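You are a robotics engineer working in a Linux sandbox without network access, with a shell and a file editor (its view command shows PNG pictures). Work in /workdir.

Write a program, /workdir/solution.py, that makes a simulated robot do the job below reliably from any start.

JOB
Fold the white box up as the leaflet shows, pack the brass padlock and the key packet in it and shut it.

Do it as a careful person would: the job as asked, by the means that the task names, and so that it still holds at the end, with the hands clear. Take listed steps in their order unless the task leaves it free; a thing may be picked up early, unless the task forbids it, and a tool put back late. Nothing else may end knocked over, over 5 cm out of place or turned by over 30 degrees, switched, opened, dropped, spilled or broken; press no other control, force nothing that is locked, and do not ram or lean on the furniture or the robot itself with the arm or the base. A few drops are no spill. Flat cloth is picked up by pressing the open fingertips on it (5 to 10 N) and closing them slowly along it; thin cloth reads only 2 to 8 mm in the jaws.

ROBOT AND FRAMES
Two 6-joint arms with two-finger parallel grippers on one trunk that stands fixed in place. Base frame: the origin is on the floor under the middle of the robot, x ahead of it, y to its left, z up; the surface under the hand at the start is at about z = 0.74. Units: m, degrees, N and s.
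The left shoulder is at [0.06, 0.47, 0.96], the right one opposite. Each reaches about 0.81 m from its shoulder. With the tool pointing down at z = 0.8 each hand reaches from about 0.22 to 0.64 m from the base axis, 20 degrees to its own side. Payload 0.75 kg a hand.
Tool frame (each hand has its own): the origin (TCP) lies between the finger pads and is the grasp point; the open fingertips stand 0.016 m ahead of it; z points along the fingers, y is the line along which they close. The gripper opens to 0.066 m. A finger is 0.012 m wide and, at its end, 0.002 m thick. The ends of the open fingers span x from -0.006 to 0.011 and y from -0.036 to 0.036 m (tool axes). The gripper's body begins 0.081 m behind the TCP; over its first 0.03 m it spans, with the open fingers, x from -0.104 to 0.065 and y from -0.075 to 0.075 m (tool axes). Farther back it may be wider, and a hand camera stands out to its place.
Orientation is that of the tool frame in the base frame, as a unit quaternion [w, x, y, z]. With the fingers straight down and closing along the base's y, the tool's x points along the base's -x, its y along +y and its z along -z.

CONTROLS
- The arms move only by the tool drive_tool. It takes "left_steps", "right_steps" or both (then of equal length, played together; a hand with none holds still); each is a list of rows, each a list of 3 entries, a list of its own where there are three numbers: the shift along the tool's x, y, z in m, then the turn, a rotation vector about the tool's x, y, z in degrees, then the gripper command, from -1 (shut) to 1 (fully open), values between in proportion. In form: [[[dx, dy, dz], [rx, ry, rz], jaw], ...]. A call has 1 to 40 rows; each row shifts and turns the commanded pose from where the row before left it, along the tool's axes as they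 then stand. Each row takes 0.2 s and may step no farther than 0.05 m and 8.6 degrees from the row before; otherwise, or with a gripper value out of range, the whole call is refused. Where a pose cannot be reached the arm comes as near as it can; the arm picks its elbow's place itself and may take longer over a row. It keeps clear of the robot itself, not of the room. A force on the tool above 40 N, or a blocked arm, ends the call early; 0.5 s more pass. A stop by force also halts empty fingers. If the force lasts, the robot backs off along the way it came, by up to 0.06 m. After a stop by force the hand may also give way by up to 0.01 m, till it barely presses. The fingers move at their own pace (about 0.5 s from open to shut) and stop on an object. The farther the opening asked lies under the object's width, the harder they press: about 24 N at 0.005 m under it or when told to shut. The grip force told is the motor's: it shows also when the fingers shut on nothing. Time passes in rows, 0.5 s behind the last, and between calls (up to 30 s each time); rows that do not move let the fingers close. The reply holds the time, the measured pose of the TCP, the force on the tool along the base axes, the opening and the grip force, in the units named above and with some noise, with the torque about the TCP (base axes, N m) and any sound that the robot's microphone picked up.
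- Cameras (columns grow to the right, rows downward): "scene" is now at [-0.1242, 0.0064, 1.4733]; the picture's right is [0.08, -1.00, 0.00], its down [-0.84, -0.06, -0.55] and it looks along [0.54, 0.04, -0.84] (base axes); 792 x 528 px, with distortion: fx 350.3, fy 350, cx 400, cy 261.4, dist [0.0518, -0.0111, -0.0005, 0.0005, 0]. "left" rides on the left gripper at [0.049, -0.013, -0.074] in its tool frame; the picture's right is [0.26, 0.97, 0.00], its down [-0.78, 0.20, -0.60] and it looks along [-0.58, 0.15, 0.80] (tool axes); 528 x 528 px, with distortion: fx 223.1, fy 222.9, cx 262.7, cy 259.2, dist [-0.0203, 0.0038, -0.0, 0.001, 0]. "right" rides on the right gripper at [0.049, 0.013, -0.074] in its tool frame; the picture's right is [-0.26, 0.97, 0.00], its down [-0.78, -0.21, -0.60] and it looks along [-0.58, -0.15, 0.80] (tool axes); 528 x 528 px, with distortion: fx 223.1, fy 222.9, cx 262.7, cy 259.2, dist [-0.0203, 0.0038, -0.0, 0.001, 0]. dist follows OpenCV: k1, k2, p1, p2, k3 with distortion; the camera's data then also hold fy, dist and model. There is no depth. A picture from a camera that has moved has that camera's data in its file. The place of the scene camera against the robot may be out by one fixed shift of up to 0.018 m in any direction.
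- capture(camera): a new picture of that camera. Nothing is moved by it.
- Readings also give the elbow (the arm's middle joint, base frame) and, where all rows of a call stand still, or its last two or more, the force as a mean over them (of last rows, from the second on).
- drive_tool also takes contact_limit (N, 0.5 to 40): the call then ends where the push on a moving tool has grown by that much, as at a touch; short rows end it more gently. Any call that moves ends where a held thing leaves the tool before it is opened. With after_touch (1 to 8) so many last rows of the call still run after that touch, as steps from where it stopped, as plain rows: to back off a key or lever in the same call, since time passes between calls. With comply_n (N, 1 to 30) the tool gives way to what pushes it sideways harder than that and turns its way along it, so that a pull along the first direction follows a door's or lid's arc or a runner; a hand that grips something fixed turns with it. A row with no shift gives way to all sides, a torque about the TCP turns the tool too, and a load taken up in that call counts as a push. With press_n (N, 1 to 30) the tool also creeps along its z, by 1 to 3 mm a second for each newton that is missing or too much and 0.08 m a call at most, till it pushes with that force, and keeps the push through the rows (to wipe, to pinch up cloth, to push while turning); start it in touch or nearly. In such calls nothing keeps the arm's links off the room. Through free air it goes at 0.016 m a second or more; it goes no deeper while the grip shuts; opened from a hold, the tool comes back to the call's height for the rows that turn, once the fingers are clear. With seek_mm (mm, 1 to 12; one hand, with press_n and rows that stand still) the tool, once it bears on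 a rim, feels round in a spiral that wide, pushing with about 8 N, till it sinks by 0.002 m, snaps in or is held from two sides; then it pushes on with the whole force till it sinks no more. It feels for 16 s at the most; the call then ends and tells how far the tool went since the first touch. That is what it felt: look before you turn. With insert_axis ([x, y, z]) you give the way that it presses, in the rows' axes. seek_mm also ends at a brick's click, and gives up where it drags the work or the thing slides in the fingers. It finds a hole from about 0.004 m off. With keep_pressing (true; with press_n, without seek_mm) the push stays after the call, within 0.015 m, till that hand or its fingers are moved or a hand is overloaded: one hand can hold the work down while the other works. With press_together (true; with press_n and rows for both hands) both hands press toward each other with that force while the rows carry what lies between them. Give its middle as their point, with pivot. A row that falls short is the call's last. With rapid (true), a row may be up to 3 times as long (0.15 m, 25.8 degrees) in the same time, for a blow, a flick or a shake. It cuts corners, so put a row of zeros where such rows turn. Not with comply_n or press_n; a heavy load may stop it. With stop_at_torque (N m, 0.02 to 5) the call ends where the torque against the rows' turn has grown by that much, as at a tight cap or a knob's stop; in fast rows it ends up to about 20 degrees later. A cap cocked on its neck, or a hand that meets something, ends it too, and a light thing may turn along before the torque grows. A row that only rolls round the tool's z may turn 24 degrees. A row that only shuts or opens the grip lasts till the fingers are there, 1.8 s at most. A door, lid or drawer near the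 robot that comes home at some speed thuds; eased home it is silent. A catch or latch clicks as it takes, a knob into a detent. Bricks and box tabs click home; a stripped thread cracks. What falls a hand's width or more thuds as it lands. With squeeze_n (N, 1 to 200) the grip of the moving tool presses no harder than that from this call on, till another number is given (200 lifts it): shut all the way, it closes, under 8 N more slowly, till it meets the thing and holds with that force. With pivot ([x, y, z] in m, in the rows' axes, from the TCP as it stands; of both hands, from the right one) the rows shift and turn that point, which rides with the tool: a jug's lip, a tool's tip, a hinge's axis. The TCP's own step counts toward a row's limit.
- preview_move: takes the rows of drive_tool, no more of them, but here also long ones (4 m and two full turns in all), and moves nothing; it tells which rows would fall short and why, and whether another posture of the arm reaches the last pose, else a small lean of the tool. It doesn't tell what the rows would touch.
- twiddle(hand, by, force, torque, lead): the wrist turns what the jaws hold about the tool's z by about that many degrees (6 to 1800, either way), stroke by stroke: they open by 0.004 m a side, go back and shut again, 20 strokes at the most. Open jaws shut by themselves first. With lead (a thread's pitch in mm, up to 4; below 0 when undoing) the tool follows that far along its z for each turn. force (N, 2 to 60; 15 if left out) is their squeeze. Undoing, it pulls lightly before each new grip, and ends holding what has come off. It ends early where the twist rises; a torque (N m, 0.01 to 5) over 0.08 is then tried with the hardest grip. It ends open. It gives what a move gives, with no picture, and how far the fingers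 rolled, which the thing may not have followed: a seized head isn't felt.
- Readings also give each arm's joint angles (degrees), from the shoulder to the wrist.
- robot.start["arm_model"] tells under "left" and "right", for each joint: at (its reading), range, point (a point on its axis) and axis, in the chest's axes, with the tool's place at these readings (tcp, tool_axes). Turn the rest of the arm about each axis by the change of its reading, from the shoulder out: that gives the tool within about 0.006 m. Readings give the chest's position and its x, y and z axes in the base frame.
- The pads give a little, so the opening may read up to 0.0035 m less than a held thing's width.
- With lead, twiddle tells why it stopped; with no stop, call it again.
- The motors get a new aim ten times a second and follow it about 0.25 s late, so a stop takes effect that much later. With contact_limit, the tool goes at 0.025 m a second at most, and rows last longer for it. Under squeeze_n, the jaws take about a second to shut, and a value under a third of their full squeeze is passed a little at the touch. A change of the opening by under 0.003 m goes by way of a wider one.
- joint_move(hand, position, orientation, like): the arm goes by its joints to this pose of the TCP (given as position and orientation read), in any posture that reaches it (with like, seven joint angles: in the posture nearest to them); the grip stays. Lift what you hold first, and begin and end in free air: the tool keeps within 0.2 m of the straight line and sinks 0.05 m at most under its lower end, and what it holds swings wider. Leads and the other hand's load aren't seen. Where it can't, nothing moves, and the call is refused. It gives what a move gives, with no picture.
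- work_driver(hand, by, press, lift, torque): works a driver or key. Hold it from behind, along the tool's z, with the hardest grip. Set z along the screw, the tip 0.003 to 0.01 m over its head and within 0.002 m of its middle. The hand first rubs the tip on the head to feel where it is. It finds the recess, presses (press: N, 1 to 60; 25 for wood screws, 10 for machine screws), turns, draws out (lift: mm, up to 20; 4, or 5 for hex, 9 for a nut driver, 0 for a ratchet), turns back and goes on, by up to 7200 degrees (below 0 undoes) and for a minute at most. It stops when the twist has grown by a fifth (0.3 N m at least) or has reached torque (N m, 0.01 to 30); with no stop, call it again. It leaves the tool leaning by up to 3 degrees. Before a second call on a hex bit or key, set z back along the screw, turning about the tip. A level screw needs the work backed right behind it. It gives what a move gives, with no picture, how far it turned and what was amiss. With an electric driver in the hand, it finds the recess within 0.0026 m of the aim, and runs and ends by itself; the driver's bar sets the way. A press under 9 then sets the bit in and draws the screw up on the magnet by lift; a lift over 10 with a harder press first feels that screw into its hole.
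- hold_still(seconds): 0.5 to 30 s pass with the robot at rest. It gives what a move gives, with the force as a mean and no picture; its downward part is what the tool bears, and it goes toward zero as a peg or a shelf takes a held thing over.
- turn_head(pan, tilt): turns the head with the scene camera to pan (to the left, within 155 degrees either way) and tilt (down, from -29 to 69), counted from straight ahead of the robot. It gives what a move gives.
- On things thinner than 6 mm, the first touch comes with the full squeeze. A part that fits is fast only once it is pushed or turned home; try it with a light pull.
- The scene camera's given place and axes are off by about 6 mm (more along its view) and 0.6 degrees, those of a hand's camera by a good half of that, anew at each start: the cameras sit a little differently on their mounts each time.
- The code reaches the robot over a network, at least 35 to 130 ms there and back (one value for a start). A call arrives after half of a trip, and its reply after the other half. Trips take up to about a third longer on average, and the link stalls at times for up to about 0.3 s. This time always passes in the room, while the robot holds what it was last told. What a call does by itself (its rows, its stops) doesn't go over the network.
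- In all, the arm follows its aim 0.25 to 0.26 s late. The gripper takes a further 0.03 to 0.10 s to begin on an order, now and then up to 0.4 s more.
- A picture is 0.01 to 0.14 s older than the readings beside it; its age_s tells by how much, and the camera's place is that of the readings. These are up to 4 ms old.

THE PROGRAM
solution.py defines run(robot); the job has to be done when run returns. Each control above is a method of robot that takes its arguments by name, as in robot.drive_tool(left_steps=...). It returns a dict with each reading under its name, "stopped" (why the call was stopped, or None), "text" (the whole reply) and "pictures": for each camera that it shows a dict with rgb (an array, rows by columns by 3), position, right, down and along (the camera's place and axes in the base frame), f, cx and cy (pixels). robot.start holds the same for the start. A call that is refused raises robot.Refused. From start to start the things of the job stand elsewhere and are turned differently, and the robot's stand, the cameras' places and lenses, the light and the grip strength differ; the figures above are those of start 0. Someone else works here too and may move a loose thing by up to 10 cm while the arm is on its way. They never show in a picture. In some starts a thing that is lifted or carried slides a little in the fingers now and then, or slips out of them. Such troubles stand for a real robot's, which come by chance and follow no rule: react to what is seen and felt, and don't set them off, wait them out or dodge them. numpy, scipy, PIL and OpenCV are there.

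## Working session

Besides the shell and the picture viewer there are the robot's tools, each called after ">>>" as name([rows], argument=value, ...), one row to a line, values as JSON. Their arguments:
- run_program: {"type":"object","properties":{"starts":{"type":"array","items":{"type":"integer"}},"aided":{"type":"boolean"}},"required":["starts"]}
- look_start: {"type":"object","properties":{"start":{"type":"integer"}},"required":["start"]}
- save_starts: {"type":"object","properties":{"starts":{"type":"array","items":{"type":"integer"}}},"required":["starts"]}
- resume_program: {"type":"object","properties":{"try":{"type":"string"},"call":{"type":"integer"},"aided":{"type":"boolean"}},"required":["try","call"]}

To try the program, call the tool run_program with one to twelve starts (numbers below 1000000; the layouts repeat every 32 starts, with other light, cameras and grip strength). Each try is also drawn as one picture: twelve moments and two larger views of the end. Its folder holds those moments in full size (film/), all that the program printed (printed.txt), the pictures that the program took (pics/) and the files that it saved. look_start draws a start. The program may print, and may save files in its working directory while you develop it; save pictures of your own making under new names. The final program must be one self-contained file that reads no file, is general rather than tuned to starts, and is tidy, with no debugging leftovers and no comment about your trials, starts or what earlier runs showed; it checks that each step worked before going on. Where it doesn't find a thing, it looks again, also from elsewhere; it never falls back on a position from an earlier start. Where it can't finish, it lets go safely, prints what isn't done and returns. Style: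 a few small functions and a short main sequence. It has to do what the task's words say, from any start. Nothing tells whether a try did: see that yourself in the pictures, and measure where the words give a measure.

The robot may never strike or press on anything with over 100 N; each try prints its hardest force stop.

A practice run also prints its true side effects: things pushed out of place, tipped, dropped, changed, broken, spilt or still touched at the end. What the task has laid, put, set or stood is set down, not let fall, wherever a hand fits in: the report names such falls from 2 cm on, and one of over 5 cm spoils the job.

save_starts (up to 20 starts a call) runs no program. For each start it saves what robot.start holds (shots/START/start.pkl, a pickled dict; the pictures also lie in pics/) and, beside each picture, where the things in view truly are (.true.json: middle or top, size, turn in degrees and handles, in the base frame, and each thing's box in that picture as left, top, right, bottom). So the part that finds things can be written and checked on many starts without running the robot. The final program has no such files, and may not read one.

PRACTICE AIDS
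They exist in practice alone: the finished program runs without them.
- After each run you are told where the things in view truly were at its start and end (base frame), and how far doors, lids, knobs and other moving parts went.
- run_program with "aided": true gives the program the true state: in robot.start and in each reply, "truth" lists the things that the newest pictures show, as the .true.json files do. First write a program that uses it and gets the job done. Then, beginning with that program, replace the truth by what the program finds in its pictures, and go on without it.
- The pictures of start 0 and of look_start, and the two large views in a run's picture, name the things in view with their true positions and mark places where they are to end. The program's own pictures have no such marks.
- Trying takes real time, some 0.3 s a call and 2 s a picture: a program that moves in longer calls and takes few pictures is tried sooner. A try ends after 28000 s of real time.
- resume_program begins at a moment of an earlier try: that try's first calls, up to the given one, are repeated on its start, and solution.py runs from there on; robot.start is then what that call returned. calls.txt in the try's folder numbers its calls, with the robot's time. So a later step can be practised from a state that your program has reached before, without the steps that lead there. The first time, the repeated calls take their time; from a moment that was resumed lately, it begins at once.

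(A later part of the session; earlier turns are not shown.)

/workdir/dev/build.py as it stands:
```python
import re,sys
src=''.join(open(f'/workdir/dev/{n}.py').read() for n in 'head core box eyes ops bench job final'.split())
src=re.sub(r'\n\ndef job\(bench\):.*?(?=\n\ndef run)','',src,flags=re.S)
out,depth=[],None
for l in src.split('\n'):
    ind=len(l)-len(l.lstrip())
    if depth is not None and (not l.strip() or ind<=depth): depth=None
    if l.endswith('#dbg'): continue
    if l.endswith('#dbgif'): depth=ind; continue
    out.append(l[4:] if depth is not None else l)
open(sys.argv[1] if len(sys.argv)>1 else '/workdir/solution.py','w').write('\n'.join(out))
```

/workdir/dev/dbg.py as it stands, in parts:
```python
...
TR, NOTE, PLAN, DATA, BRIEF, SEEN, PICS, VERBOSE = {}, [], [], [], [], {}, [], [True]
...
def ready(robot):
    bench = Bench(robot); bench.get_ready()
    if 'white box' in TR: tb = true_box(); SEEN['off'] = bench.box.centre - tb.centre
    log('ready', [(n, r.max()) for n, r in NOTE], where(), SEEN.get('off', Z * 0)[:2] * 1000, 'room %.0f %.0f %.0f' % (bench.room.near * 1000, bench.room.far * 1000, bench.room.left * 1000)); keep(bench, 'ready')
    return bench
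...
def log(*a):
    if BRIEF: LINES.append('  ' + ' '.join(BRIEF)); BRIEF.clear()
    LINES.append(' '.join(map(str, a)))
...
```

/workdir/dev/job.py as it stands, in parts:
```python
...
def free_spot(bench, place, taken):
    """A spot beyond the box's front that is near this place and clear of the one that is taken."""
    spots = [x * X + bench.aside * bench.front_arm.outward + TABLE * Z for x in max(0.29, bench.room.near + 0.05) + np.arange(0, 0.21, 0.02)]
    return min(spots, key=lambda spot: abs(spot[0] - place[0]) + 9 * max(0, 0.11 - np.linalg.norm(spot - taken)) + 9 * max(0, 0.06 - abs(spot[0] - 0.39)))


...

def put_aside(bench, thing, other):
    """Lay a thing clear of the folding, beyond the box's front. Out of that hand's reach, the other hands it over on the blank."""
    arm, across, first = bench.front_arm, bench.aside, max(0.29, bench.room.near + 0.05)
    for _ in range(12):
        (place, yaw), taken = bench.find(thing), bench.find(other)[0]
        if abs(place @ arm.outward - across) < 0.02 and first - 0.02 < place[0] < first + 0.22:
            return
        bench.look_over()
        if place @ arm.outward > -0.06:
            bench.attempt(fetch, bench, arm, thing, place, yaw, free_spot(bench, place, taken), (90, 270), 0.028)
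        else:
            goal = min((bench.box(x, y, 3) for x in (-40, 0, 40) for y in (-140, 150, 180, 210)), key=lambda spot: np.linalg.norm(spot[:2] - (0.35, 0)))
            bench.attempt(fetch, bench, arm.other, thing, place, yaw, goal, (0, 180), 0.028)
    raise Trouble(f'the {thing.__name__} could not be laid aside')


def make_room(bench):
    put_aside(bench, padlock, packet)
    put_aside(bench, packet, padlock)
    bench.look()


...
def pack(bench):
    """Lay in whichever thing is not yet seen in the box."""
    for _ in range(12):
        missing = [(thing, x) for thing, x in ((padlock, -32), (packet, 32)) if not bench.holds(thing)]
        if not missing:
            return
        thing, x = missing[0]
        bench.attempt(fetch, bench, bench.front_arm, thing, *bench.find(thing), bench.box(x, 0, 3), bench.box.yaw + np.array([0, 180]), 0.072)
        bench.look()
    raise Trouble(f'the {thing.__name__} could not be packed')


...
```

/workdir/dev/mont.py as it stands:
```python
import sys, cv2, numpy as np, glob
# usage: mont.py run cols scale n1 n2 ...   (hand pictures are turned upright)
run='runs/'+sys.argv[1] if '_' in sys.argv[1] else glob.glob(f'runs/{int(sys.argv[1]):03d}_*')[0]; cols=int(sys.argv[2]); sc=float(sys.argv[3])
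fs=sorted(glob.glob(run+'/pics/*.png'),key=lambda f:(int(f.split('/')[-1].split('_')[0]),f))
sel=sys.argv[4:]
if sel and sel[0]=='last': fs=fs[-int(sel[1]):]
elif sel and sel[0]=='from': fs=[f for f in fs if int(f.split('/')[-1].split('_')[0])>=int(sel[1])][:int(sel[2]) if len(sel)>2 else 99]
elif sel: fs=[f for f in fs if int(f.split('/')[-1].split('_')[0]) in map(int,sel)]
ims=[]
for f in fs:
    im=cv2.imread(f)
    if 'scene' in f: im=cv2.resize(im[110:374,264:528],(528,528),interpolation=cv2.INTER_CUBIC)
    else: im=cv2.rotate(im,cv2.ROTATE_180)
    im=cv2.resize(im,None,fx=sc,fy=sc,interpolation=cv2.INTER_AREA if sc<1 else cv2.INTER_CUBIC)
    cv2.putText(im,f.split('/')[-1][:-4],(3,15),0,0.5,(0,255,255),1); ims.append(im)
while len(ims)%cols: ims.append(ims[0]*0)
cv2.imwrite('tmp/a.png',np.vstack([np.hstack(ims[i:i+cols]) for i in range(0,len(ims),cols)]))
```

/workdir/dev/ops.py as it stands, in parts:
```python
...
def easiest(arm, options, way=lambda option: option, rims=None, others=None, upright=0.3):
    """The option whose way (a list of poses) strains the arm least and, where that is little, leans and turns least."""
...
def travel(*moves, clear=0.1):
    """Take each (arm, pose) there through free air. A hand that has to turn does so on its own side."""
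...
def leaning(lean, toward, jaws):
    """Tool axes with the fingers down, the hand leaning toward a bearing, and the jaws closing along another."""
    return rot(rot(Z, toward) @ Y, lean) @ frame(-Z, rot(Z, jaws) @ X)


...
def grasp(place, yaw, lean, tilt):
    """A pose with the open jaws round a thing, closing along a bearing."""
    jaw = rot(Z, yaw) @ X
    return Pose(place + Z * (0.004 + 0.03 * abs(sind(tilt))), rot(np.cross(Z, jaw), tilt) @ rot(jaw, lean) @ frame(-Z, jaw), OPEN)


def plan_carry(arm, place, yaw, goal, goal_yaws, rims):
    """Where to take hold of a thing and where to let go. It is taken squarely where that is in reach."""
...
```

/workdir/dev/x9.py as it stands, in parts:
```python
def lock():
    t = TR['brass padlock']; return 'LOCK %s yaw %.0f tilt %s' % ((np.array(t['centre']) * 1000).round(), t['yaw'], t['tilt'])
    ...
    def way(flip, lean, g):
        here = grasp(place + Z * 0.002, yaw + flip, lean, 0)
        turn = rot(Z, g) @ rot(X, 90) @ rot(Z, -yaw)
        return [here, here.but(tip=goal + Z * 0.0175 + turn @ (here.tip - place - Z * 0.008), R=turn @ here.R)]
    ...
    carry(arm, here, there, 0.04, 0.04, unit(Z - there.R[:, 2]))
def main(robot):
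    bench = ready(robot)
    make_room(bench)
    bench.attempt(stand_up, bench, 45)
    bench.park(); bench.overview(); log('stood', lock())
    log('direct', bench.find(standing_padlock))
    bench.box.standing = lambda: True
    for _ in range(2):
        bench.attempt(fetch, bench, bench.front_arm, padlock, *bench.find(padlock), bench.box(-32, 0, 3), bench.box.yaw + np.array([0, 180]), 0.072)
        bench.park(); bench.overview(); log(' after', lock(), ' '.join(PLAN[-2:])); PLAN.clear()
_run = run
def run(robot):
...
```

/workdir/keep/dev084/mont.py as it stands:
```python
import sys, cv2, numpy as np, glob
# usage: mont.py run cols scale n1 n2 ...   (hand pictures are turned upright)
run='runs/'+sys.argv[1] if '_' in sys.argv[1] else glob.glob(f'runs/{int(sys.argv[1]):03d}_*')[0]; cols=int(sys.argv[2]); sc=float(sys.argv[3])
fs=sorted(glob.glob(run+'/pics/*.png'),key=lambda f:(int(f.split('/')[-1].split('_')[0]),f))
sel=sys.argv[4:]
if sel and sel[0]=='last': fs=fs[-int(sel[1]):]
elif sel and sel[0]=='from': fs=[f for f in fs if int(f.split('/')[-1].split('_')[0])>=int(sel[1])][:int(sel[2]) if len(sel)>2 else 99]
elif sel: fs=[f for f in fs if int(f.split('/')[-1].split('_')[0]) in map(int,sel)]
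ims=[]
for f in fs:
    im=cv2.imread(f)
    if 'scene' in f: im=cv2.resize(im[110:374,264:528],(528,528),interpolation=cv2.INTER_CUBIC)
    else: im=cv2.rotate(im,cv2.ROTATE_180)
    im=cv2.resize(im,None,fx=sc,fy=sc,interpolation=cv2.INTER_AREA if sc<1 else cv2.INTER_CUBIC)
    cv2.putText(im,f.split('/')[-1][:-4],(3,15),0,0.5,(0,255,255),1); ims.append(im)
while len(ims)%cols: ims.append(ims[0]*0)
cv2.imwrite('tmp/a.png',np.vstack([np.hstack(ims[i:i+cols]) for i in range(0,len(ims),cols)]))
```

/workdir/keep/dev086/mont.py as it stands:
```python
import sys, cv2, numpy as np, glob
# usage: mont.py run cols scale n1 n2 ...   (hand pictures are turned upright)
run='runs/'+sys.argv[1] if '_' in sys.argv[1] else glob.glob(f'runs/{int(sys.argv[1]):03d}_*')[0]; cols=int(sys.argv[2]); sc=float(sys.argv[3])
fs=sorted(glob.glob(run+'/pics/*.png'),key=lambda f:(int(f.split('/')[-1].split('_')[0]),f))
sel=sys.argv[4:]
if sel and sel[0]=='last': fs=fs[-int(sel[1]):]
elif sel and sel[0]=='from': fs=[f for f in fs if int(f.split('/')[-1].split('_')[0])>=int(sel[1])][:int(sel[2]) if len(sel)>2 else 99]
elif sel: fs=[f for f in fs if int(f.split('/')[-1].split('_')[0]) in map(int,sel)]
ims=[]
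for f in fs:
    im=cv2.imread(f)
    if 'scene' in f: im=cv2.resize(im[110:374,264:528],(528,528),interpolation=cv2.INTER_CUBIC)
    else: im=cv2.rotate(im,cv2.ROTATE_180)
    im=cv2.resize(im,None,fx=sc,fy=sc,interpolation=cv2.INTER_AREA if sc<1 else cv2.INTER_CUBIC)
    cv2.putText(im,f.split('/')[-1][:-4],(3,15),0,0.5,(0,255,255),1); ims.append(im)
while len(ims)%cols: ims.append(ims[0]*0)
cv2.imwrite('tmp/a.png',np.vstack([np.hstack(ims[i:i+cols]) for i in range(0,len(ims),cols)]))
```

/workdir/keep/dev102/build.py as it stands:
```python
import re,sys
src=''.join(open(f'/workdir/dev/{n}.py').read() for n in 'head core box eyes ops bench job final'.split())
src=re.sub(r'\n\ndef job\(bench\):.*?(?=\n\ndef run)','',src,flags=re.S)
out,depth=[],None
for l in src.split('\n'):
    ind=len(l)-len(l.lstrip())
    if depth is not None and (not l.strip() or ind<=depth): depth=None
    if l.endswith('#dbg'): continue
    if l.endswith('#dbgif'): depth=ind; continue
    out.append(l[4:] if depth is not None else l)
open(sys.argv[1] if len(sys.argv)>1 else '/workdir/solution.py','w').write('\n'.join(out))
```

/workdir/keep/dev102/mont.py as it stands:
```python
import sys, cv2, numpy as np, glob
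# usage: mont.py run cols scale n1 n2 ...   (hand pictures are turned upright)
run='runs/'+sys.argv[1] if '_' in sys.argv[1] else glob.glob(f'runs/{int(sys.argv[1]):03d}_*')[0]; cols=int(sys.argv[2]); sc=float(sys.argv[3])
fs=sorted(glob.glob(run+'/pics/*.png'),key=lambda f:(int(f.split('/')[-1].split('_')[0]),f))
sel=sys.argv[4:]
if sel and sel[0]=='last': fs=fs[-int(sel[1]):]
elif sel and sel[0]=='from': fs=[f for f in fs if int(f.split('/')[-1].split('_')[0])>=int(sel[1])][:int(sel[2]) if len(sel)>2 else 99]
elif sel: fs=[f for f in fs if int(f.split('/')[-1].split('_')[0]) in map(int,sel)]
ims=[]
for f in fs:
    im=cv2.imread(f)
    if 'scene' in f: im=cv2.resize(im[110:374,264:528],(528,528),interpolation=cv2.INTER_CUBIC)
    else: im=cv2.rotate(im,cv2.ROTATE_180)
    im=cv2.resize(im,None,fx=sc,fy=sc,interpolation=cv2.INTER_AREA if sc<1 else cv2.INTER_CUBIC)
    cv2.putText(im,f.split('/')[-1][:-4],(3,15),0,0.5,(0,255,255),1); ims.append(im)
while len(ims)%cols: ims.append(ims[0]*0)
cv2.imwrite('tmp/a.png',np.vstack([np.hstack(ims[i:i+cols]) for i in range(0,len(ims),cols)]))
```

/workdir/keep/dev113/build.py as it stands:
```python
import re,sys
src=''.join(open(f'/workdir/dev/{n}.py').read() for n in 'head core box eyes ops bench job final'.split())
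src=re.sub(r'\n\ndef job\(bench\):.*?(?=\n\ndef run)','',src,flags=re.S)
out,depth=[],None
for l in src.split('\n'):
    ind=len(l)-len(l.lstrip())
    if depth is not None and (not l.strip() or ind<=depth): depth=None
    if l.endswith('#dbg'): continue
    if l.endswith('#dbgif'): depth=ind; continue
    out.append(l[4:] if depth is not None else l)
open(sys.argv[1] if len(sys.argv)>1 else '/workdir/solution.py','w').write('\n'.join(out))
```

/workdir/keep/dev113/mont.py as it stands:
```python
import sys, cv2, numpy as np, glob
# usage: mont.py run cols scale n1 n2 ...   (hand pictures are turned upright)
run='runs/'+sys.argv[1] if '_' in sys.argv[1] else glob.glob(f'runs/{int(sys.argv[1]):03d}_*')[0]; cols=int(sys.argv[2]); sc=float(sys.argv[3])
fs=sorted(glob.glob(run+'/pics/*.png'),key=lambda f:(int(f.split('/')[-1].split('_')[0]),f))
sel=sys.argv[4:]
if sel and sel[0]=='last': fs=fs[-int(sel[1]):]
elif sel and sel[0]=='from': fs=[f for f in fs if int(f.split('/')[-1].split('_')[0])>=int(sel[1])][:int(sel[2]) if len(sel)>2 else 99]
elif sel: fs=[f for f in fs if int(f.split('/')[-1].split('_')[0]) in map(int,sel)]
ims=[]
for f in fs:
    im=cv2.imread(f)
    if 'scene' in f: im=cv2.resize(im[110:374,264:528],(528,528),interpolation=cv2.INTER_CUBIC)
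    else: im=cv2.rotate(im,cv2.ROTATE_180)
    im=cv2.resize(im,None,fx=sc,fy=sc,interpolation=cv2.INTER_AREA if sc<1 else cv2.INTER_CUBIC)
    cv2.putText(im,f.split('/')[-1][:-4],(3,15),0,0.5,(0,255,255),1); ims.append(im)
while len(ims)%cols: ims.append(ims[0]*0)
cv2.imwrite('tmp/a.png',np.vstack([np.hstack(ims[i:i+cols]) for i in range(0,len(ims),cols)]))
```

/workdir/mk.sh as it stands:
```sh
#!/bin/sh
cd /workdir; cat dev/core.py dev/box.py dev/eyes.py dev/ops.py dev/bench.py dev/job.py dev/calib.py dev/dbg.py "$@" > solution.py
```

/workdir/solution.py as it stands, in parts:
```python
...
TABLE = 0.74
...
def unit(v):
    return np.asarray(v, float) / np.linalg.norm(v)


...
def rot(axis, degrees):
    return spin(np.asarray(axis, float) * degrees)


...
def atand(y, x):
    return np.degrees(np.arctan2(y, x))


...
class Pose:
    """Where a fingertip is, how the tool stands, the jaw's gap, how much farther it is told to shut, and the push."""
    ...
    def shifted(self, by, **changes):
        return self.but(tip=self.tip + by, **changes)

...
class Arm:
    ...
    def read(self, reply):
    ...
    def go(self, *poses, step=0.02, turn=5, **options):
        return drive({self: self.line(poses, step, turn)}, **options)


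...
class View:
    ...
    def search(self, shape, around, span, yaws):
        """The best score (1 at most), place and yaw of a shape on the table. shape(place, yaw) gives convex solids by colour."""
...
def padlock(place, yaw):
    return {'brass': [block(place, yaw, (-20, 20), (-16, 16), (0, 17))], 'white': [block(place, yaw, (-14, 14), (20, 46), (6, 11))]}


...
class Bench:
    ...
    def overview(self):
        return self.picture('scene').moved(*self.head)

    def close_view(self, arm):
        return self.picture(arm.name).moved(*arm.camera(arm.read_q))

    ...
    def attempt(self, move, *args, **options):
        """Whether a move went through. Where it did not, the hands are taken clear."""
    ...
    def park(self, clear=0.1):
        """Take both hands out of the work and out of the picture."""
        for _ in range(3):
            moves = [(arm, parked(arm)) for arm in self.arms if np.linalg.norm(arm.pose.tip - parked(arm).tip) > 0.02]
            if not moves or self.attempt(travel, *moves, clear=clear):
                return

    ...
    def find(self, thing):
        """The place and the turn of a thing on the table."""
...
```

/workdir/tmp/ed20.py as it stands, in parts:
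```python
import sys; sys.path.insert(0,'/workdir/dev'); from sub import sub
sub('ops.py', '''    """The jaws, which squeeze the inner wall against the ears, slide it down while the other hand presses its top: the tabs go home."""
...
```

```bash
cd /workdir && cp keep/final113.py solution.py; for d in runs/118_*; do echo "== $d"; sed -n '/^stood/,$p' $d/log.txt | cut -c1-170; done; python3 dev/build.py tmp/cand.py; diff keep/final113.py tmp/cand.py; python3 -m pyflakes tmp/cand.py
```

```text
== runs/118_start168
stood LOCK [323. 304. 748.] yaw 128 tilt 0
  found standing_padlock 0.38 [336 315] 162 d[15  9] -56
  found standing_padlock 0.35 [330 315] 48 d[9 9] 10
  found standing_padlock 0.35 [328 325] 142 d[ 7 19] -76
  found standing_padlock 0.08 [616 389] 140 d[295  83] -78
  found standing_padlock 0.19 [ 504 -141] 34 d[ 183 -447] -4
  found standing_padlock 0.07 [432 305] 82 d[111  -1] 44
  found standing_padlock 0.36 [342 317] 8 d[21 11] -30
  found standing_padlock 0.18 [488 -31] 0 d[ 167 -337] -38
  found standing_padlock 0.15 [ 506 -223] 132 d[ 185 -529] -86
FAILED the padlock is not to be seen t150 box 342 22 209   l0.40 l1.15[ 0.4  0.8  0.8  1.   1.2 -3. ]
== runs/118_start7
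613a614,618
> def standing_padlock(place, yaw):
>     """The padlock on its base, as it may land when it slips out of the jaws. One of its faces looks along the yaw."""
>     return {'white': [block(place, yaw, (-3, 3), (-13, 13), (38, 60))], 'brass': [block(place, yaw, (-8, 8), (-20, 20), (0, 32))]}
> 
> 
1212,1213c1217,1218
< def carry(arm, here, there, high):
<     """Take hold of a thing, carry it so high over the table, and set it down."""
---
> def carry(arm, here, there, high, width=0.04, away=Z):
>     """Take hold of a thing that is about so wide, carry it so high over the table, set it down, and take the hand away."""
1220c1225
<     if not 0.027 < arm.opening < 0.05:
---
>     if not -0.013 < arm.opening - width < 0.01:
1224c1229,1241
<     arm.go(free, free, free.shifted(Z * 0.07))
---
>     arm.go(free, free, free.shifted(away * 0.07))
> 
> 
> def lay_flat(arm, place, yaw, goal, rims):
>     """Take the standing padlock by its faces, set it down at the goal leaning so far that it tips, and let it slide off the lower finger."""
>     def way(face, flip, lean, bearing):
>         here = grasp(place + Z * 0.014, face + flip, lean, 0)
>         turn = rot(Z, bearing) @ rot(Y, 40) @ rot(Z, -face)
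>         return [here, here.but(tip=goal - rot(Z, bearing) @ X * 0.02 + Z * 0.007 + turn @ (here.tip - place), R=turn @ here.R)]
>     options = itertools.product((yaw, yaw + 180), (0, 180), range(-30, 31, 15), (0, 180, -90 * np.sign(goal[1])))
>     here, there = easiest(arm, (way(*option) for option in options), rims=rims)
>     travel((arm, here.shifted(Z * 0.06)))
>     carry(arm, here, there, 0.028, 0.018, -there.R[:, 2])
1443c1460,1462
<         raise Trouble(f'the {thing.__name__} is not to be seen')
---
>         if thing is padlock:
>             return self.find(standing_padlock)
>         raise Trouble(f'the {thing.__name__.replace("standing_", "")} is not to be seen')
1447a1467,1472
> def free_spot(bench, place, taken):
>     """A spot beyond the box's front that is near this place and clear of the one that is taken."""
>     spots = [x * X + bench.aside * bench.front_arm.outward + TABLE * Z for x in max(0.29, bench.room.near + 0.05) + np.arange(0, 0.21, 0.02)]
>     return min(spots, key=lambda spot: abs(spot[0] - place[0]) + 9 * max(0, 0.11 - np.linalg.norm(spot - taken)) + 9 * max(0, 0.06 - abs(spot[0] - 0.39)))
> 
> 
1449c1474
<     """Carry a thing to the goal, unless a last look from over it shows that it has gone."""
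---
>     """Carry a thing to the goal, unless a last look from over it shows that it has gone, or that it has to be laid flat first."""
1455,1456c1480,1485
<     score, place, yaw = bench.close_view(arm).search(thing, place, 0.025, yaw + np.r_[-15:16:3, 75:106:3])
<     if score > FOUND:
---
>     view = bench.close_view(arm)
>     stands, foot, facing = view.search(standing_padlock, place, 0.035, range(0, 180, 10))
>     score, place, yaw = view.search(thing, place, 0.025, yaw + np.r_[-15:16:3, 75:106:3])
>     if thing is padlock and stands > max(0.3, score - 0.05):
>         lay_flat(arm, foot, facing, free_spot(bench, foot, bench.find(packet)[0]) if bench.box.standing() else goal, rims)
>     elif score > FOUND:
1471,1473c1500
<             spots = [x * X + across * arm.outward + TABLE * Z for x in first + np.arange(0, 0.21, 0.02)]
<             goal = min(spots, key=lambda spot: abs(spot[0] - place[0]) + 9 * max(0, 0.11 - np.linalg.norm(spot - taken)) + 9 * max(0, 0.06 - abs(spot[0] - 0.39)))
<             bench.attempt(fetch, bench, arm, thing, place, yaw, goal, (90, 270), 0.028)
---
>             bench.attempt(fetch, bench, arm, thing, place, yaw, free_spot(bench, place, taken), (90, 270), 0.028)
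python3.13: No module named pyflakes
```

```bash
cd /workdir && head -62 runs/118_start7/log.txt | cut -c1-190; echo ...; sed -n '1,/^stood/p' runs/118_start168/log.txt | tail -12 | cut -c1-190; python3 dev/mont.py 118_start7 4 0.75 $(ls runs/118_start7/pics | grep -v json | grep left | awk -F_ '$1>=60 {print $1}' | head -8)
```

```text
  rehome False l e[-6  1 -2] r[0 0 0] F[-6  6  2] g65.7/0
ready [(10, np.float64(3.8)), (10, np.float64(2.3))] t88 box 469 -47 177  [ 1.  -2.8] room 250 635 390
  found padlock 0.77 [382 198] 20 d[2 2] 1
  found packet 0.80 [438 316] 164 d[2 0] 0
  found padlock 0.74 [383 197] 20 d[3 1] 1
  stands 0.40 [381. 203. 740.] 110
  here l e[ 0 -1  0] r[ 0  0 -1] F[ 2 -2  4] g65.7/0
  grip l e[-1 -1 -2] r[ 0  0 -1] F[ 1 -1  6] g39.6/28
  found padlock 0.77 [322 280] 90 d[4 1] 0
  found packet 0.81 [438 316] 164 d[2 0] 0
  found packet 0.81 [438 316] 164 d[2 0] 0
  found padlock 0.77 [322 280] 90 d[4 1] 0
  found packet 0.84 [437 317] 164 d[1 1] 0
  stands 0.17 [443. 325. 740.] 70
  here l e[ 2  1 12] r[ 0 -1  0] F[-8  3 36] g66.1/2
  ! 121.5 stopped in row 2 (left hand): the force on the tool passed its limit at 42 N (the readings are from after the 
  TROUBLE fetch the arms were stopped: stopped in row 2 (left hand): the force on the tool passed its limi t122 box 469 -47 177  -
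  found packet 0.77 [366 306] 6 d[2 1] 0
  found padlock 0.73 [318 280] 88 d[0 1] -2
  found packet 0.78 [365 305] 6 d[1 0] 0
  stands 0.18 [361. 337. 740.] 90
  ! 139.2 stopped in row 2 (left hand): the force on the tool passed its limit at 49 N (the readings are from after the 
  TROUBLE fetch the arms were stopped: stopped in row 2 (left hand): the force on the tool passed its limi t139 box 469 -47 177  -
  found packet 0.77 [366 306] 6 d[2 1] 0
  found padlock 0.70 [320 280] 90 d[1 1] 1
  found packet 0.77 [365 307] 3 d[1 2] -3
  stands 0.19 [359. 337. 740.] 90
  ! 156.3 stopped in row 2 (left hand): the force on the tool passed its limit at 47 N (the readings are from after the 
  TROUBLE fetch the arms were stopped: stopped in row 2 (left hand): the force on the tool passed its limi t156 box 469 -47 177  -
  found packet 0.75 [366 306] 6 d[2 1] 0
  found padlock 0.73 [322 280] 86 d[2 1] -2
  found packet 0.77 [365 307] 6 d[1 2] 0
  stands 0.18 [359. 339. 740.] 90
  ! 173.5 stopped in row 2 (left hand): the force on the tool passed its limit at 43 N (the readings are from after the 
  TROUBLE fetch the arms were stopped: stopped in row 2 (left hand): the force on the tool passed its limi t174 box 469 -47 177  -
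  found packet 0.75 [366 306] 6 d[2 1] 0
  found padlock 0.73 [322 280] 90 d[1 1] 2
  found packet 0.78 [365 305] 6 d[1 0] 0
  stands 0.18 [359. 337. 740.] 100
  ! 190.6 stopped in row 2 (left hand): the force on the tool passed its limit at 40 N (the readings are from after the 
  TROUBLE fetch the arms were stopped: stopped in row 2 (left hand): the force on the tool passed its limi t191 box 469 -47 177  -
  found packet 0.75 [366 306] 6 d[2 1] 0
  found padlock 0.73 [322 280] 86 d[1 1] -2
  found packet 0.77 [365 305] 6 d[1 0] 0
  stands 0.18 [359. 337. 740.] 90
  ! 207.8 stopped in row 2 (left hand): the force on the tool passed its limit at 43 N (the readings are from after the 
  TROUBLE fetch the arms were stopped: stopped in row 2 (left hand): the force on the tool passed its limi t208 box 469 -47 177  -
  found packet 0.75 [366 306] 6 d[2 1] 0
  found padlock 0.73 [322 280] 86 d[1 1] -2
  found packet 0.78 [365 305] 6 d[1 0] 0
  stands 0.18 [359. 337. 740.] 90
  ! 225.1 stopped in row 2 (left hand): the force on the tool passed its limit at 44 N (the readings are from after the 
  TROUBLE fetch the arms were stopped: stopped in row 2 (left hand): the force on the tool passed its limi t225 box 469 -47 177  -
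  found packet 0.75 [366 306] 6 d[2 1] 0
  found padlock 0.72 [322 280] 86 d[1 1] -2
  found packet 0.77 [365 305] 6 d[1 0] 0
  stands 0.18 [361. 337. 740.] 90
  ! 242.3 stopped in row 2 (left hand): the force on the tool passed its limit at 43 N (the readings are from after the 
  TROUBLE fetch the arms were stopped: stopped in row 2 (left hand): the force on the tool passed its limi t242 box 469 -47 177  -
  found packet 0.75 [366 306] 6 d[2 1] 0
  found padlock 0.74 [322 280] 86 d[1 2] -1
  found packet 0.78 [365 305] 6 d[1 0] 0
...
  found padlock 0.73 [310 281] 88 d[0 1] -3
  found packet 0.78 [436 281] 356 d[0 1] -3
  found packet 0.78 [436 281] 356 d[0 1] -3
  found padlock 0.74 [310 281] 88 d[0 1] -3
look#76 0.94 t108 box 342 22 209  d[1 0] 0.2  
  found padlock 0.74 [310 281] 88 d[0 1] -3
  found packet 0.78 [436 281] 356 d[0 1] -3
stand 1.1479534690897002
  here l e[ 1 -1  1] r[0 0 0] F[-2  4  6] g66.3/0
  grip l e[ 1 -2  1] r[0 0 0] F[-2  5  6] g5.6/31
  TROUBLE stand_up the jaws did not get the thing t121 box 342 22 209  -
stood LOCK [323. 304. 748.] yaw 128 tilt 0
```

View /workdir/tmp/a.png

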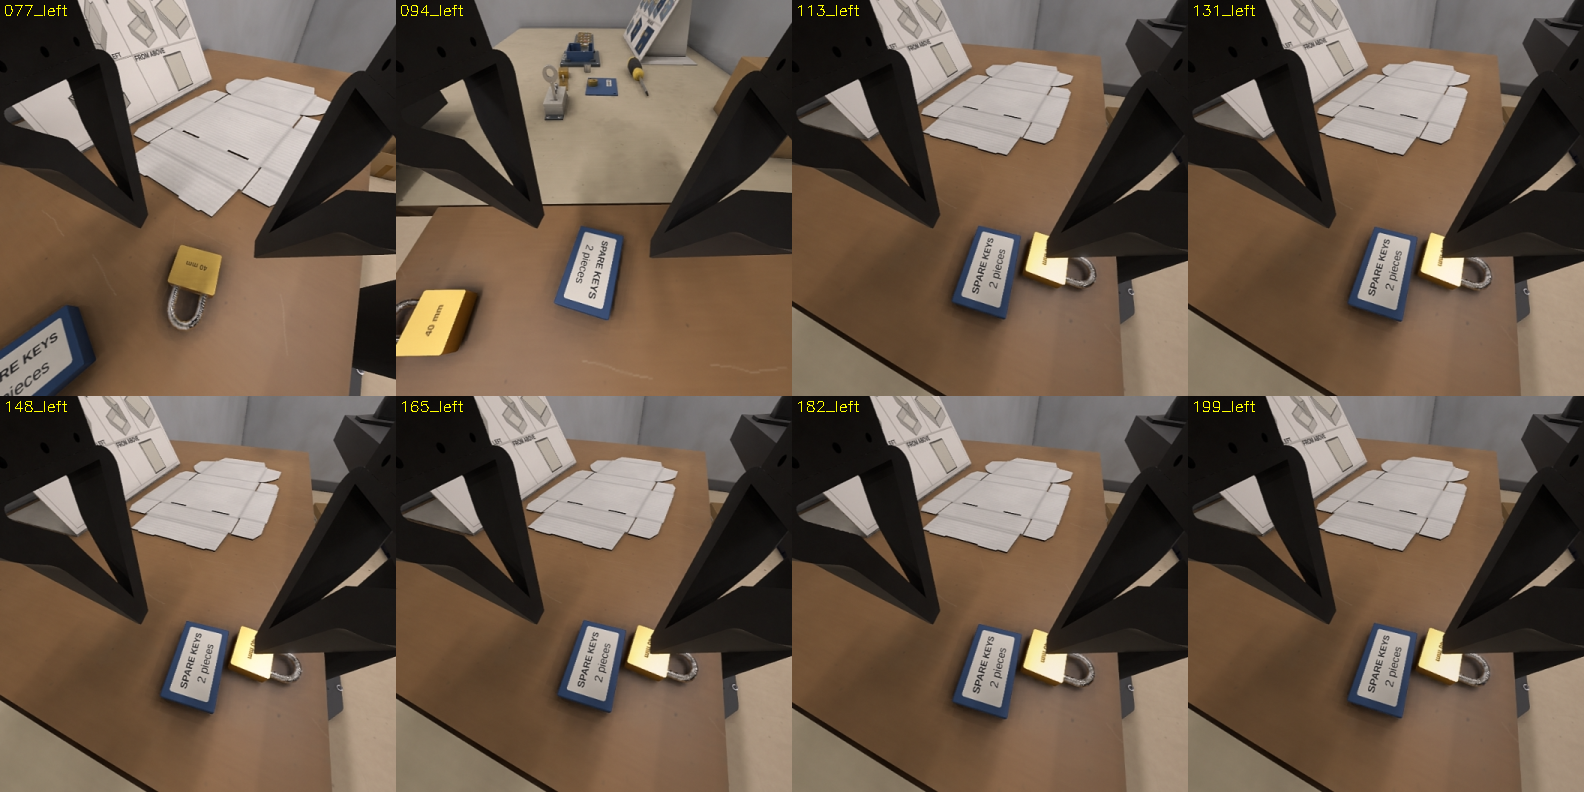

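```bash
cd /workdir && sed -n 739,750p keep/final113.py; grep -n "def rims" -A8 keep/final113.py; grep -n "class Room" -A22 keep/final113.py; python3 - <<'E'
import sys; sys.path.insert(0,'/workdir/dev'); from sub import sub
sub('ops.py','''def carry(arm, here''','''def shove(arm, start, way, rims):
    """Put the fingertips down behind a thing, and push it this way along the table."""
    bearing = atand(way[1], way[0])
    here, there = easiest(arm, ([Pose(start + Z * 0.008 + by, leaning(lean, bearing + toward, bearing + jaws), 0.024) for by in (0, way)]
                                for lean in (0, 15, 30) for toward in (0, 180) for jaws in (90, 270)), rims=rims)
    travel((arm, here.shifted(Z * 0.04)))
    arm.go(here, there, there.shifted(Z * 0.04 - unit(way) * 0.008), step=0.012)


def carry(arm, here''')
sub('job.py','''def put_aside(bench''','''def part(bench, arm):
    """Where the two things lie so close that a finger may not fit between them, push the packet the way that has the most room."""
    (place, yaw), lock, room = bench.find(packet), bench.find(padlock), bench.room
    if np.linalg.norm(place - lock[0]) > 0.09:
        return
    corners, rims = np.vstack([solids[0] for solids in padlock(*lock).values()]), bench.box.rims()

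    def space(push):
        start, end = push[0], place + push[1] * 0.8
        margins = end[0] - room.near, room.far - end[0], room.left - end[1], end[1] - room.right, np.linalg.norm(rims - end, axis=1).min() - 0.02
        return min(np.linalg.norm(corners - start, axis=1).min(), np.linalg.norm(end - lock[0]) - 0.06, *margins)
    ways = [(rot(Z, yaw + turn) @ X, behind) for turn, behind in ((0, 0.037), (90, 0.05), (180, 0.037), (270, 0.05))]
    shove(arm, *max(((place - way * behind, way * far) for way, behind in ways for far in (0.05, 0.08, 0.11)), key=space), rims)


def put_aside(bench''')
sub('job.py','''            bench.attempt(fetch, bench, arm, thing, place, yaw, free_spot(bench, place, taken), (90, 270), 0.028)
''','''            if not bench.attempt(fetch, bench, arm, thing, place, yaw, free_spot(bench, place, taken), (90, 270), 0.028):
                bench.attempt(part, bench, arm)
''')
sub('job.py','''            bench.attempt(fetch, bench, arm.other, thing, place, yaw, goal, (0, 180), 0.028)
''','''            if not bench.attempt(fetch, bench, arm.other, thing, place, yaw, goal, (0, 180), 0.028):
                bench.attempt(part, bench, arm.other)
''')
sub('job.py','''        bench.attempt(fetch, bench, bench.front_arm, thing, *bench.find(thing), bench.box(x, 0, 3), bench.box.yaw + np.array([0, 180]), 0.072)
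''','''        through = bench.attempt(fetch, bench, bench.front_arm, thing, *bench.find(thing), bench.box(x, 0, 3), bench.box.yaw + np.array([0, 180]), 0.072)
        if not through and len(missing) == 2:
            bench.attempt(part, bench, bench.front_arm)
''')
s=open('/workdir/dev/x9.py').read()
a=s.index('def main'); b=s.index('_run = run')
s=s[:a]+'''def pk():
    t = TR['key packet']; return 'PACKET %s yaw %.0f tilt %s' % ((np.array(t['centre']) * 1000).round(), t['yaw'], t['tilt'])
def main(robot):
    bench = ready(robot)
    make_room(bench)
    arm, o = bench.front_arm, bench.front_arm.outward
    first = max(0.29, bench.room.near + 0.05) + 0.04
    lock_place = bench.find(padlock)[0]
    spot = X * (first + 0.14 * (lock_place[0] < first + 0.06)) + o * (bench.aside - 0.026) + Z * TABLE
    side = -1 if lock_place[0] < spot[0] else 1
    bench.attempt(fetch, bench, arm, packet, *bench.find(packet), spot, (0, 180), 0.028)
    spot = bench.find(packet)[0]
    place, yaw = bench.find(padlock)
    goal = spot + X * side * 0.044 + o * 0.014
    here, _ = plan_carry(arm, place, yaw, goal, (0,), None); travel((arm, here.shifted(Z * 0.075)))
    _, place, yaw = bench.close_view(arm).search(padlock, place, 0.025, yaw + np.r_[-15:16:3])
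    here, there = easiest(arm, ([grasp(place, yaw + f, l, 0), grasp(goal, -90 * side + f, l, 0)] for f in (0, 180) for l in (-9, 0, 9)))
    travel((arm, here.shifted(Z * 0.03))); bench.attempt(carry, arm, here, there, 0.028)
    bench.park(); bench.overview(); log('CROWDED', lock(), pk())
    make_room(bench)
    bench.park(); bench.overview(); log('PARTED', lock(), pk())
    for want in (0, 45, 90):
        bench.attempt(stand_up, bench, want)
        bench.park(); bench.overview(); log('stood', lock())
        if TR['brass padlock']['centre'][2] > 0.76: break
    else: return
    log('direct', bench.find(standing_padlock))
    bench.box.standing = lambda: True
    for _ in range(2):
        bench.attempt(fetch, bench, bench.front_arm, padlock, *bench.find(padlock), bench.box(-32, 0, 3), bench.box.yaw + np.array([0, 180]), 0.072)
        bench.park(); bench.overview(); log(' after', lock(), ' '.join(PLAN[-2:])); PLAN.clear()
'''+s[b:]
open('/workdir/dev/x9.py','w').write(s)
E
./mk.sh dev/x9.py; python3 -c "import ast;ast.parse(open('solution.py').read())"
```

```text
def leaning(lean, toward, jaws):
    """Tool axes with the fingers down, the hand leaning toward a bearing, and the jaws closing along another."""
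    return rot(rot(Z, toward) @ Y, lean) @ frame(-Z, rot(Z, jaws) @ X)


def from_shoulder(arm, place, leans, turn=90):
    """Tool axes for a hand that leans toward its shoulder, or a little aside of it."""
    to = SHOULDER[arm.name] - place
    return [leaning(lean, toward, toward + jaws) for lean in leans
            for toward in atand(to[1], to[0]) + np.array([-40, -20, 0, 20, 40]) for jaws in range(0, 360, turn)]


429:    def rims(self):
430-        return self.outlines()[0][::3]
431-
432-    def edges(self, eye):
433-        """Which face of each edge point an eye sees, and whether the point shows there against the table or as a cut edge."""
434-        R, t = (np.array(part) for part in zip(*self.placed()))
435-        eyes = np.einsum('pi,pij->pj', eye - t, R)
436-        faces = np.sign(eyes[EDGE_PANEL, 2])
437-        points, outs, _ = self.outlines(faces)
663:class Room:
664-    """The table's edges, and points on the leaflet that leans behind the blank."""
665-
666-    def __init__(self, view, box):
667-        points = grid((0.15, -0.8), (0.85, 0.6), TABLE, 0.005)
668-        wood, white = (view.colour(name, points) > 0.5 for name in ('wood', 'white'))
669-        xs, ys = points[:, 0, 0], points[0, :, 1]
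670-        self.near = xs[np.argmax(wood[:, ys > -0.6].mean(1) > 0.2)] + 0.005
671-        self.right, self.left = ys[np.flatnonzero(wood[(xs > self.near) & (xs < self.near + 0.35)].mean(0) > 0.3)[[0, -1]]]
672-        flat = (points - box.centre) @ box.R / MM
673-        blank = (np.abs(flat[..., 0]) < 150) & (np.abs(flat[..., 1] - 58) < 255)
674-        behind = (xs > self.near + 0.22)[:, None] & (ys < self.left - 0.05) & (ys > self.right + 0.1)
675-        leaflet = cv2.morphologyEx(np.uint8(white & ~blank & behind), cv2.MORPH_OPEN, np.ones((5, 5)))
676-        _, labels, stats, _ = cv2.connectedComponentsWithStats(cv2.dilate(leaflet, np.ones((5, 5))))
677-        leaflet &= labels == np.argmax([0, *stats[1:, cv2.CC_STAT_AREA]])
678-        feet = points[leaflet.argmax(0), np.arange(len(ys))][leaflet.any(0)] if leaflet.any() else np.array([[0.85, 0, TABLE]])
679-        self.far = np.percentile(feet[:, 0], 10)
680-        feet = feet[feet[:, 0] < self.far + 0.1]
681-        self.leaflet = np.vstack([feet[::3] + (0.35 * high, 0, high) for high in np.arange(0, 0.27, 0.02)])
682-
683-
684-# ---------------------------------------------------------------- moving about
685-
```

>>> run_program(starts=[39,1,28], aided=true)

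```text
start 39: the program crashed; ended at 299 s after 196 calls; force stops 0; side effects: none; picture: runs/119_start39/film.png
truly, at the start (base frame, m): white box middle [0.469, -0.047, 0.741], turned 177.0 degrees; brass padlock middle [0.374, 0.214, 0.748], turned 19.0 degrees; white box inside top [0.469, -0.049, 0.743], turned 177.0 degrees; key packet middle [0.435, 0.319, 0.748], turned -106.0 degrees; white box right side middle [0.357, -0.041, 0.741], turned to -0.0 degrees (shut 90.0, open 0.0); white box right back ear middle [0.351, -0.138, 0.741], turned to 0.0 degrees (shut 90.0, open 0.0); white box back wall middle [0.464, -0.145, 0.741], turned to -0.0 degrees (shut 90.0, open 0.0); white box right front ear middle [0.362, 0.057, 0.741], turned to -0.0 degrees (shut 90.0, open 0.0); white box right lid wing middle [0.356, -0.235, 0.741], turned to 0.0 degrees (shut 90.0, open 0.0); white box lid middle [0.458, -0.238, 0.741], turned to -0.0 degrees (shut 90.0, open 0.0); white box front wall middle [0.475, 0.051, 0.741], turned to -0.0 degrees (shut 90.0, open 0.0); white box wall top middle [0.477, 0.081, 0.741], turned to -0.0 degrees (shut 90.0, open 0.0); white box inner wall middle [0.479, 0.11, 0.741], turned to -0.0 degrees (shut 90.0, open 0.0); white box left side middle [0.582, -0.054, 0.741], turned to -0.0 degrees (shut 90.0, open 0.0); white box left back ear middle [0.577, -0.151, 0.741], turned to 0.0 degrees (shut 90.0, open 0.0); white box lid flap middle [0.453, -0.326, 0.741], turned to 0.0 degrees (shut 90.0, open 0.0)
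truly, at the end (base frame, m): white box middle [0.469, -0.047, 0.741], turned 177.0 degrees; brass padlock middle [0.498, -0.067, 0.751], turned -7.0 degrees; white box inside top [0.469, -0.049, 0.743], turned 177.0 degrees; key packet middle [0.322, 0.281, 0.748], turned -180.0 degrees; lever key middle [0.365, 0.627, 0.781], turned -90.0 degrees; white box lid flap middle [0.453, -0.326, 0.741], turned to -0.0 degrees (shut 90.0, open 0.0); white box right lid wing middle [0.356, -0.235, 0.741], turned to 0.0 degrees (shut 90.0, open 0.0); white box lid middle [0.458, -0.238, 0.741], turned to -0.0 degrees (shut 90.0, open 0.0); lock cover middle [0.463, 0.763, 0.747], turned -93.0 degrees; deadbolt middle [0.364, 0.793, 0.749], turned -86.0 degrees; white box right back ear middle [0.351, -0.138, 0.742], turned to 0.0 degrees (shut 90.0, open 0.0); white box left lid wing middle [0.56, -0.247, 0.741], turned to 0.0 degrees (shut 90.0, open 0.0)
truly, parts that move: white box right side turns from 90 (shut) to 0 (open) degrees: -0 at the start, -0 to -0 on the way, 0 at the end; white box right back ear turns from 90 (shut) to 0 (open) degrees: 0 at the start, 0 to 0 on the way, 0 at the end; white box back wall turns from 90 (shut) to 0 (open) degrees: -0 at the start, -0 to -0 on the way, 0 at the end; white box right front ear turns from 90 (shut) to 0 (open) degrees: -0 at the start, -0 to -0 on the way, -0 at the end; white box right lid wing turns from 90 (shut) to 0 (open) degrees: 0 at the start, 0 to 0 on the way, 0 at the end; white box lid turns from 90 (shut) to 0 (open) degrees: -0 at the start, -0 to -0 on the way, -0 at the end; white box front wall turns from 90 (shut) to 0 (open) degrees: -0 at the start, -0 to -0 on the way, 0 at the end; white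 box wall top turns from 90 (shut) to 0 (open) degrees: -0 at the start, -0 to -0 on the way, -0 at the end
END t299 box 469 -47 177  
Traceback (most recent call last):
  File "solution.py", line 1823, in run
    raise RuntimeError('practice only')
RuntimeError: practice only

start 1: the program crashed; ended at 292 s after 202 calls; force stops 0; side effects: none; picture: runs/119_start1/film.png
truly, at the start (base frame, m): white box middle [0.422, -0.065, 0.741], turned 173.0 degrees; brass padlock middle [0.492, 0.198, 0.748], turned 16.0 degrees; white box inside top [0.422, -0.066, 0.743], turned 173.0 degrees; key packet middle [0.41, 0.216, 0.748], turned 3.0 degrees; white box right side middle [0.31, -0.051, 0.741], turned to -0.0 degrees (shut 90.0, open 0.0); white box inner wall middle [0.441, 0.092, 0.741], turned to -0.0 degrees (shut 90.0, open 0.0); white box right back ear middle [0.298, -0.148, 0.741], turned to 0.0 degrees (shut 90.0, open 0.0); white box right front ear middle [0.322, 0.046, 0.741], turned to -0.0 degrees (shut 90.0, open 0.0); white box back wall middle [0.41, -0.162, 0.741], turned to -0.0 degrees (shut 90.0, open 0.0); white box wall top middle [0.438, 0.063, 0.741], turned to -0.0 degrees (shut 90.0, open 0.0); white box front wall middle [0.434, 0.033, 0.741], turned to -0.0 degrees (shut 90.0, open 0.0); white box right lid wing middle [0.298, -0.245, 0.741], turned to 0.0 degrees (shut 90.0, open 0.0); white box left side middle [0.535, -0.078, 0.741], turned to -0.0 degrees (shut 90.0, open 0.0); white box lid middle [0.399, -0.254, 0.741], turned to 0.0 degrees (shut 90.0, open 0.0); white box left back ear middle [0.523, -0.175, 0.741], turned to 0.0 degrees (shut 90.0, open 0.0); white box left front ear middle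 [0.546, 0.019, 0.741], turned to -0.0 degrees (shut 90.0, open 0.0)
truly, at the end (base frame, m): white box middle [0.422, -0.065, 0.741], turned 173.0 degrees; brass padlock middle [0.451, -0.082, 0.751], turned 168.0 degrees; white box inside top [0.422, -0.066, 0.743], turned 173.0 degrees; key packet middle [0.304, 0.28, 0.748], turned 0.0 degrees; lever key middle [0.366, 0.577, 0.781], turned -90.0 degrees; white box lid flap middle [0.388, -0.342, 0.742], turned to -0.0 degrees (shut 90.0, open 0.0); white box right lid wing middle [0.298, -0.245, 0.742], turned to 0.0 degrees (shut 90.0, open 0.0); white box lid middle [0.399, -0.254, 0.742], turned to -0.0 degrees (shut 90.0, open 0.0); lock cover middle [0.463, 0.713, 0.747], turned -93.0 degrees; deadbolt middle [0.364, 0.743, 0.749], turned -86.0 degrees; white box left lid wing middle [0.5, -0.27, 0.742], turned to 0.0 degrees (shut 90.0, open 0.0); white box right back ear middle [0.298, -0.148, 0.741], turned to 0.0 degrees (shut 90.0, open 0.0); white box back wall middle [0.41, -0.162, 0.741], turned to 0.0 degrees (shut 90.0, open 0.0); keyhole curtain middle [0.426, 0.822, 0.749], turned -65.0 degrees
truly, parts that move: white box right side turns from 90 (shut) to 0 (open) degrees: -0 at the start, -0 to -0 on the way, 0 at the end; white box inner wall turns from 90 (shut) to 0 (open) degrees: -0 at the start, -0 to -0 on the way, -0 at the end; white box right back ear turns from 90 (shut) to 0 (open) degrees: 0 at the start, 0 to 0 on the way, 0 at the end; white box right front ear turns from 90 (shut) to 0 (open) degrees: -0 at the start, -0 to -0 on the way, -0 at the end; white box back wall turns from 90 (shut) to 0 (open) degrees: -0 at the start, -0 to -0 on the way, 0 at the end;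 white box wall top turns from 90 (shut) to 0 (open) degrees: -0 at the start, -0 to -0 on the way, -0 at the end; white box front wall turns from 90 (shut) to 0 (open) degrees: -0 at the start, -0 to -0 on the way, 0 at the end; white box right lid wing turns from 90 (shut) to 0 (open) degrees: 0 at the start, 0 to 0 on the way, 0 at the end
END t291 box 422 -65 173  
Traceback (most recent call last):
  File "solution.py", line 1823, in run
    raise RuntimeError('practice only')
RuntimeError: practice only

start 28: the program crashed; ended at 311 s after 218 calls; force stops 0; side effects: none; picture: runs/119_start28/film.png
truly, at the start (base frame, m): white box middle [0.458, -0.101, 0.741], turned 145.0 degrees; brass padlock middle [0.375, 0.15, 0.748], turned 142.0 degrees; white box inside top [0.457, -0.103, 0.743], turned 145.0 degrees; key packet middle [0.563, 0.188, 0.748], turned -142.0 degrees; white box right back ear middle [0.309, -0.116, 0.741], turned to 0.0 degrees (shut 90.0, open 0.0); white box right lid wing middle [0.263, -0.202, 0.741], turned to 0.0 degrees (shut 90.0, open 0.0); white box back wall middle [0.401, -0.182, 0.741], turned to -0.0 degrees (shut 90.0, open 0.0); white box lid middle [0.348, -0.258, 0.741], turned to -0.0 degrees (shut 90.0, open 0.0); white box right side middle [0.365, -0.036, 0.741], turned to -0.0 degrees (shut 90.0, open 0.0); white box right front ear middle [0.421, 0.043, 0.741], turned to -0.0 degrees (shut 90.0, open 0.0); white box lid flap middle [0.297, -0.331, 0.741], turned to 0.0 degrees (shut 90.0, open 0.0); white box left back ear middle [0.494, -0.246, 0.741], turned to 0.0 degrees (shut 90.0, open 0.0); white box left lid wing middle [0.43, -0.319, 0.741], turned to 0.0 degrees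 (shut 90.0, open 0.0); white box left side middle [0.55, -0.166, 0.741], turned to -0.0 degrees (shut 90.0, open 0.0); white box front wall middle [0.514, -0.021, 0.741], turned to -0.0 degrees (shut 90.0, open 0.0); white box wall top middle [0.531, 0.004, 0.741], turned to -0.0 degrees (shut 90.0, open 0.0)
truly, at the end (base frame, m): white box middle [0.458, -0.101, 0.741], turned 145.0 degrees; brass padlock middle [0.452, 0.236, 0.748], turned -173.0 degrees; white box inside top [0.457, -0.103, 0.743], turned 145.0 degrees; key packet middle [0.553, 0.262, 0.748], turned -179.0 degrees; lever key middle [0.416, 0.527, 0.781], turned -90.0 degrees; white box lid flap middle [0.297, -0.331, 0.741], turned to 0.0 degrees (shut 90.0, open 0.0); white box left lid wing middle [0.43, -0.319, 0.741], turned to 0.0 degrees (shut 90.0, open 0.0); white box lid middle [0.348, -0.258, 0.741], turned to -0.0 degrees (shut 90.0, open 0.0); deadbolt middle [0.414, 0.693, 0.749], turned -86.0 degrees; lock cover middle [0.513, 0.663, 0.747], turned -93.0 degrees; white box right lid wing middle [0.263, -0.202, 0.741], turned to 0.0 degrees (shut 90.0, open 0.0); white box left back ear middle [0.494, -0.246, 0.741], turned to 0.0 degrees (shut 90.0, open 0.0); white box back wall middle [0.401, -0.182, 0.741], turned to -0.0 degrees (shut 90.0, open 0.0); keyhole curtain middle [0.476, 0.772, 0.749], turned -65.0 degrees; white box right back ear middle [0.309, -0.116, 0.741], turned to 0.0 degrees (shut 90.0, open 0.0)
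truly, parts that move: white box right back ear turns from 90 (shut) to 0 (open) degrees: 0 at the start, 0 to 0 on the way, 0 at the end; white box right lid wing turns from 90 (shut) to 0 (open) degrees: 0 at the start, 0 to 0 on the way, 0 at the end; white box back wall turns from 90 (shut) to 0 (open) degrees: -0 at the start, -0 to -0 on the way, -0 at the end; white box lid turns from 90 (shut) to 0 (open) degrees: -0 at the start, -0 to -0 on the way, -0 at the end; white box right side turns from 90 (shut) to 0 (open) degrees: -0 at the start, -0 to -0 on the way, -0 at the end; white box right front ear turns from 90 (shut) to 0 (open) degrees: -0 at the start, -0 to -0 on the way, -0 at the end; white box lid flap turns from 90 (shut) to 0 (open) degrees: 0 at the start, 0 to 0 on the way, 0 at the end; white box left back ear turns from 90 (shut) to 0 (open) degrees: 0 at the start, 0 to 0 on the way, 0 at the end
END t311 box 458 -101 145  
Traceback (most recent call last):
  File "solution.py", line 1823, in run
    raise RuntimeError('practice only')
RuntimeError: practice only
```

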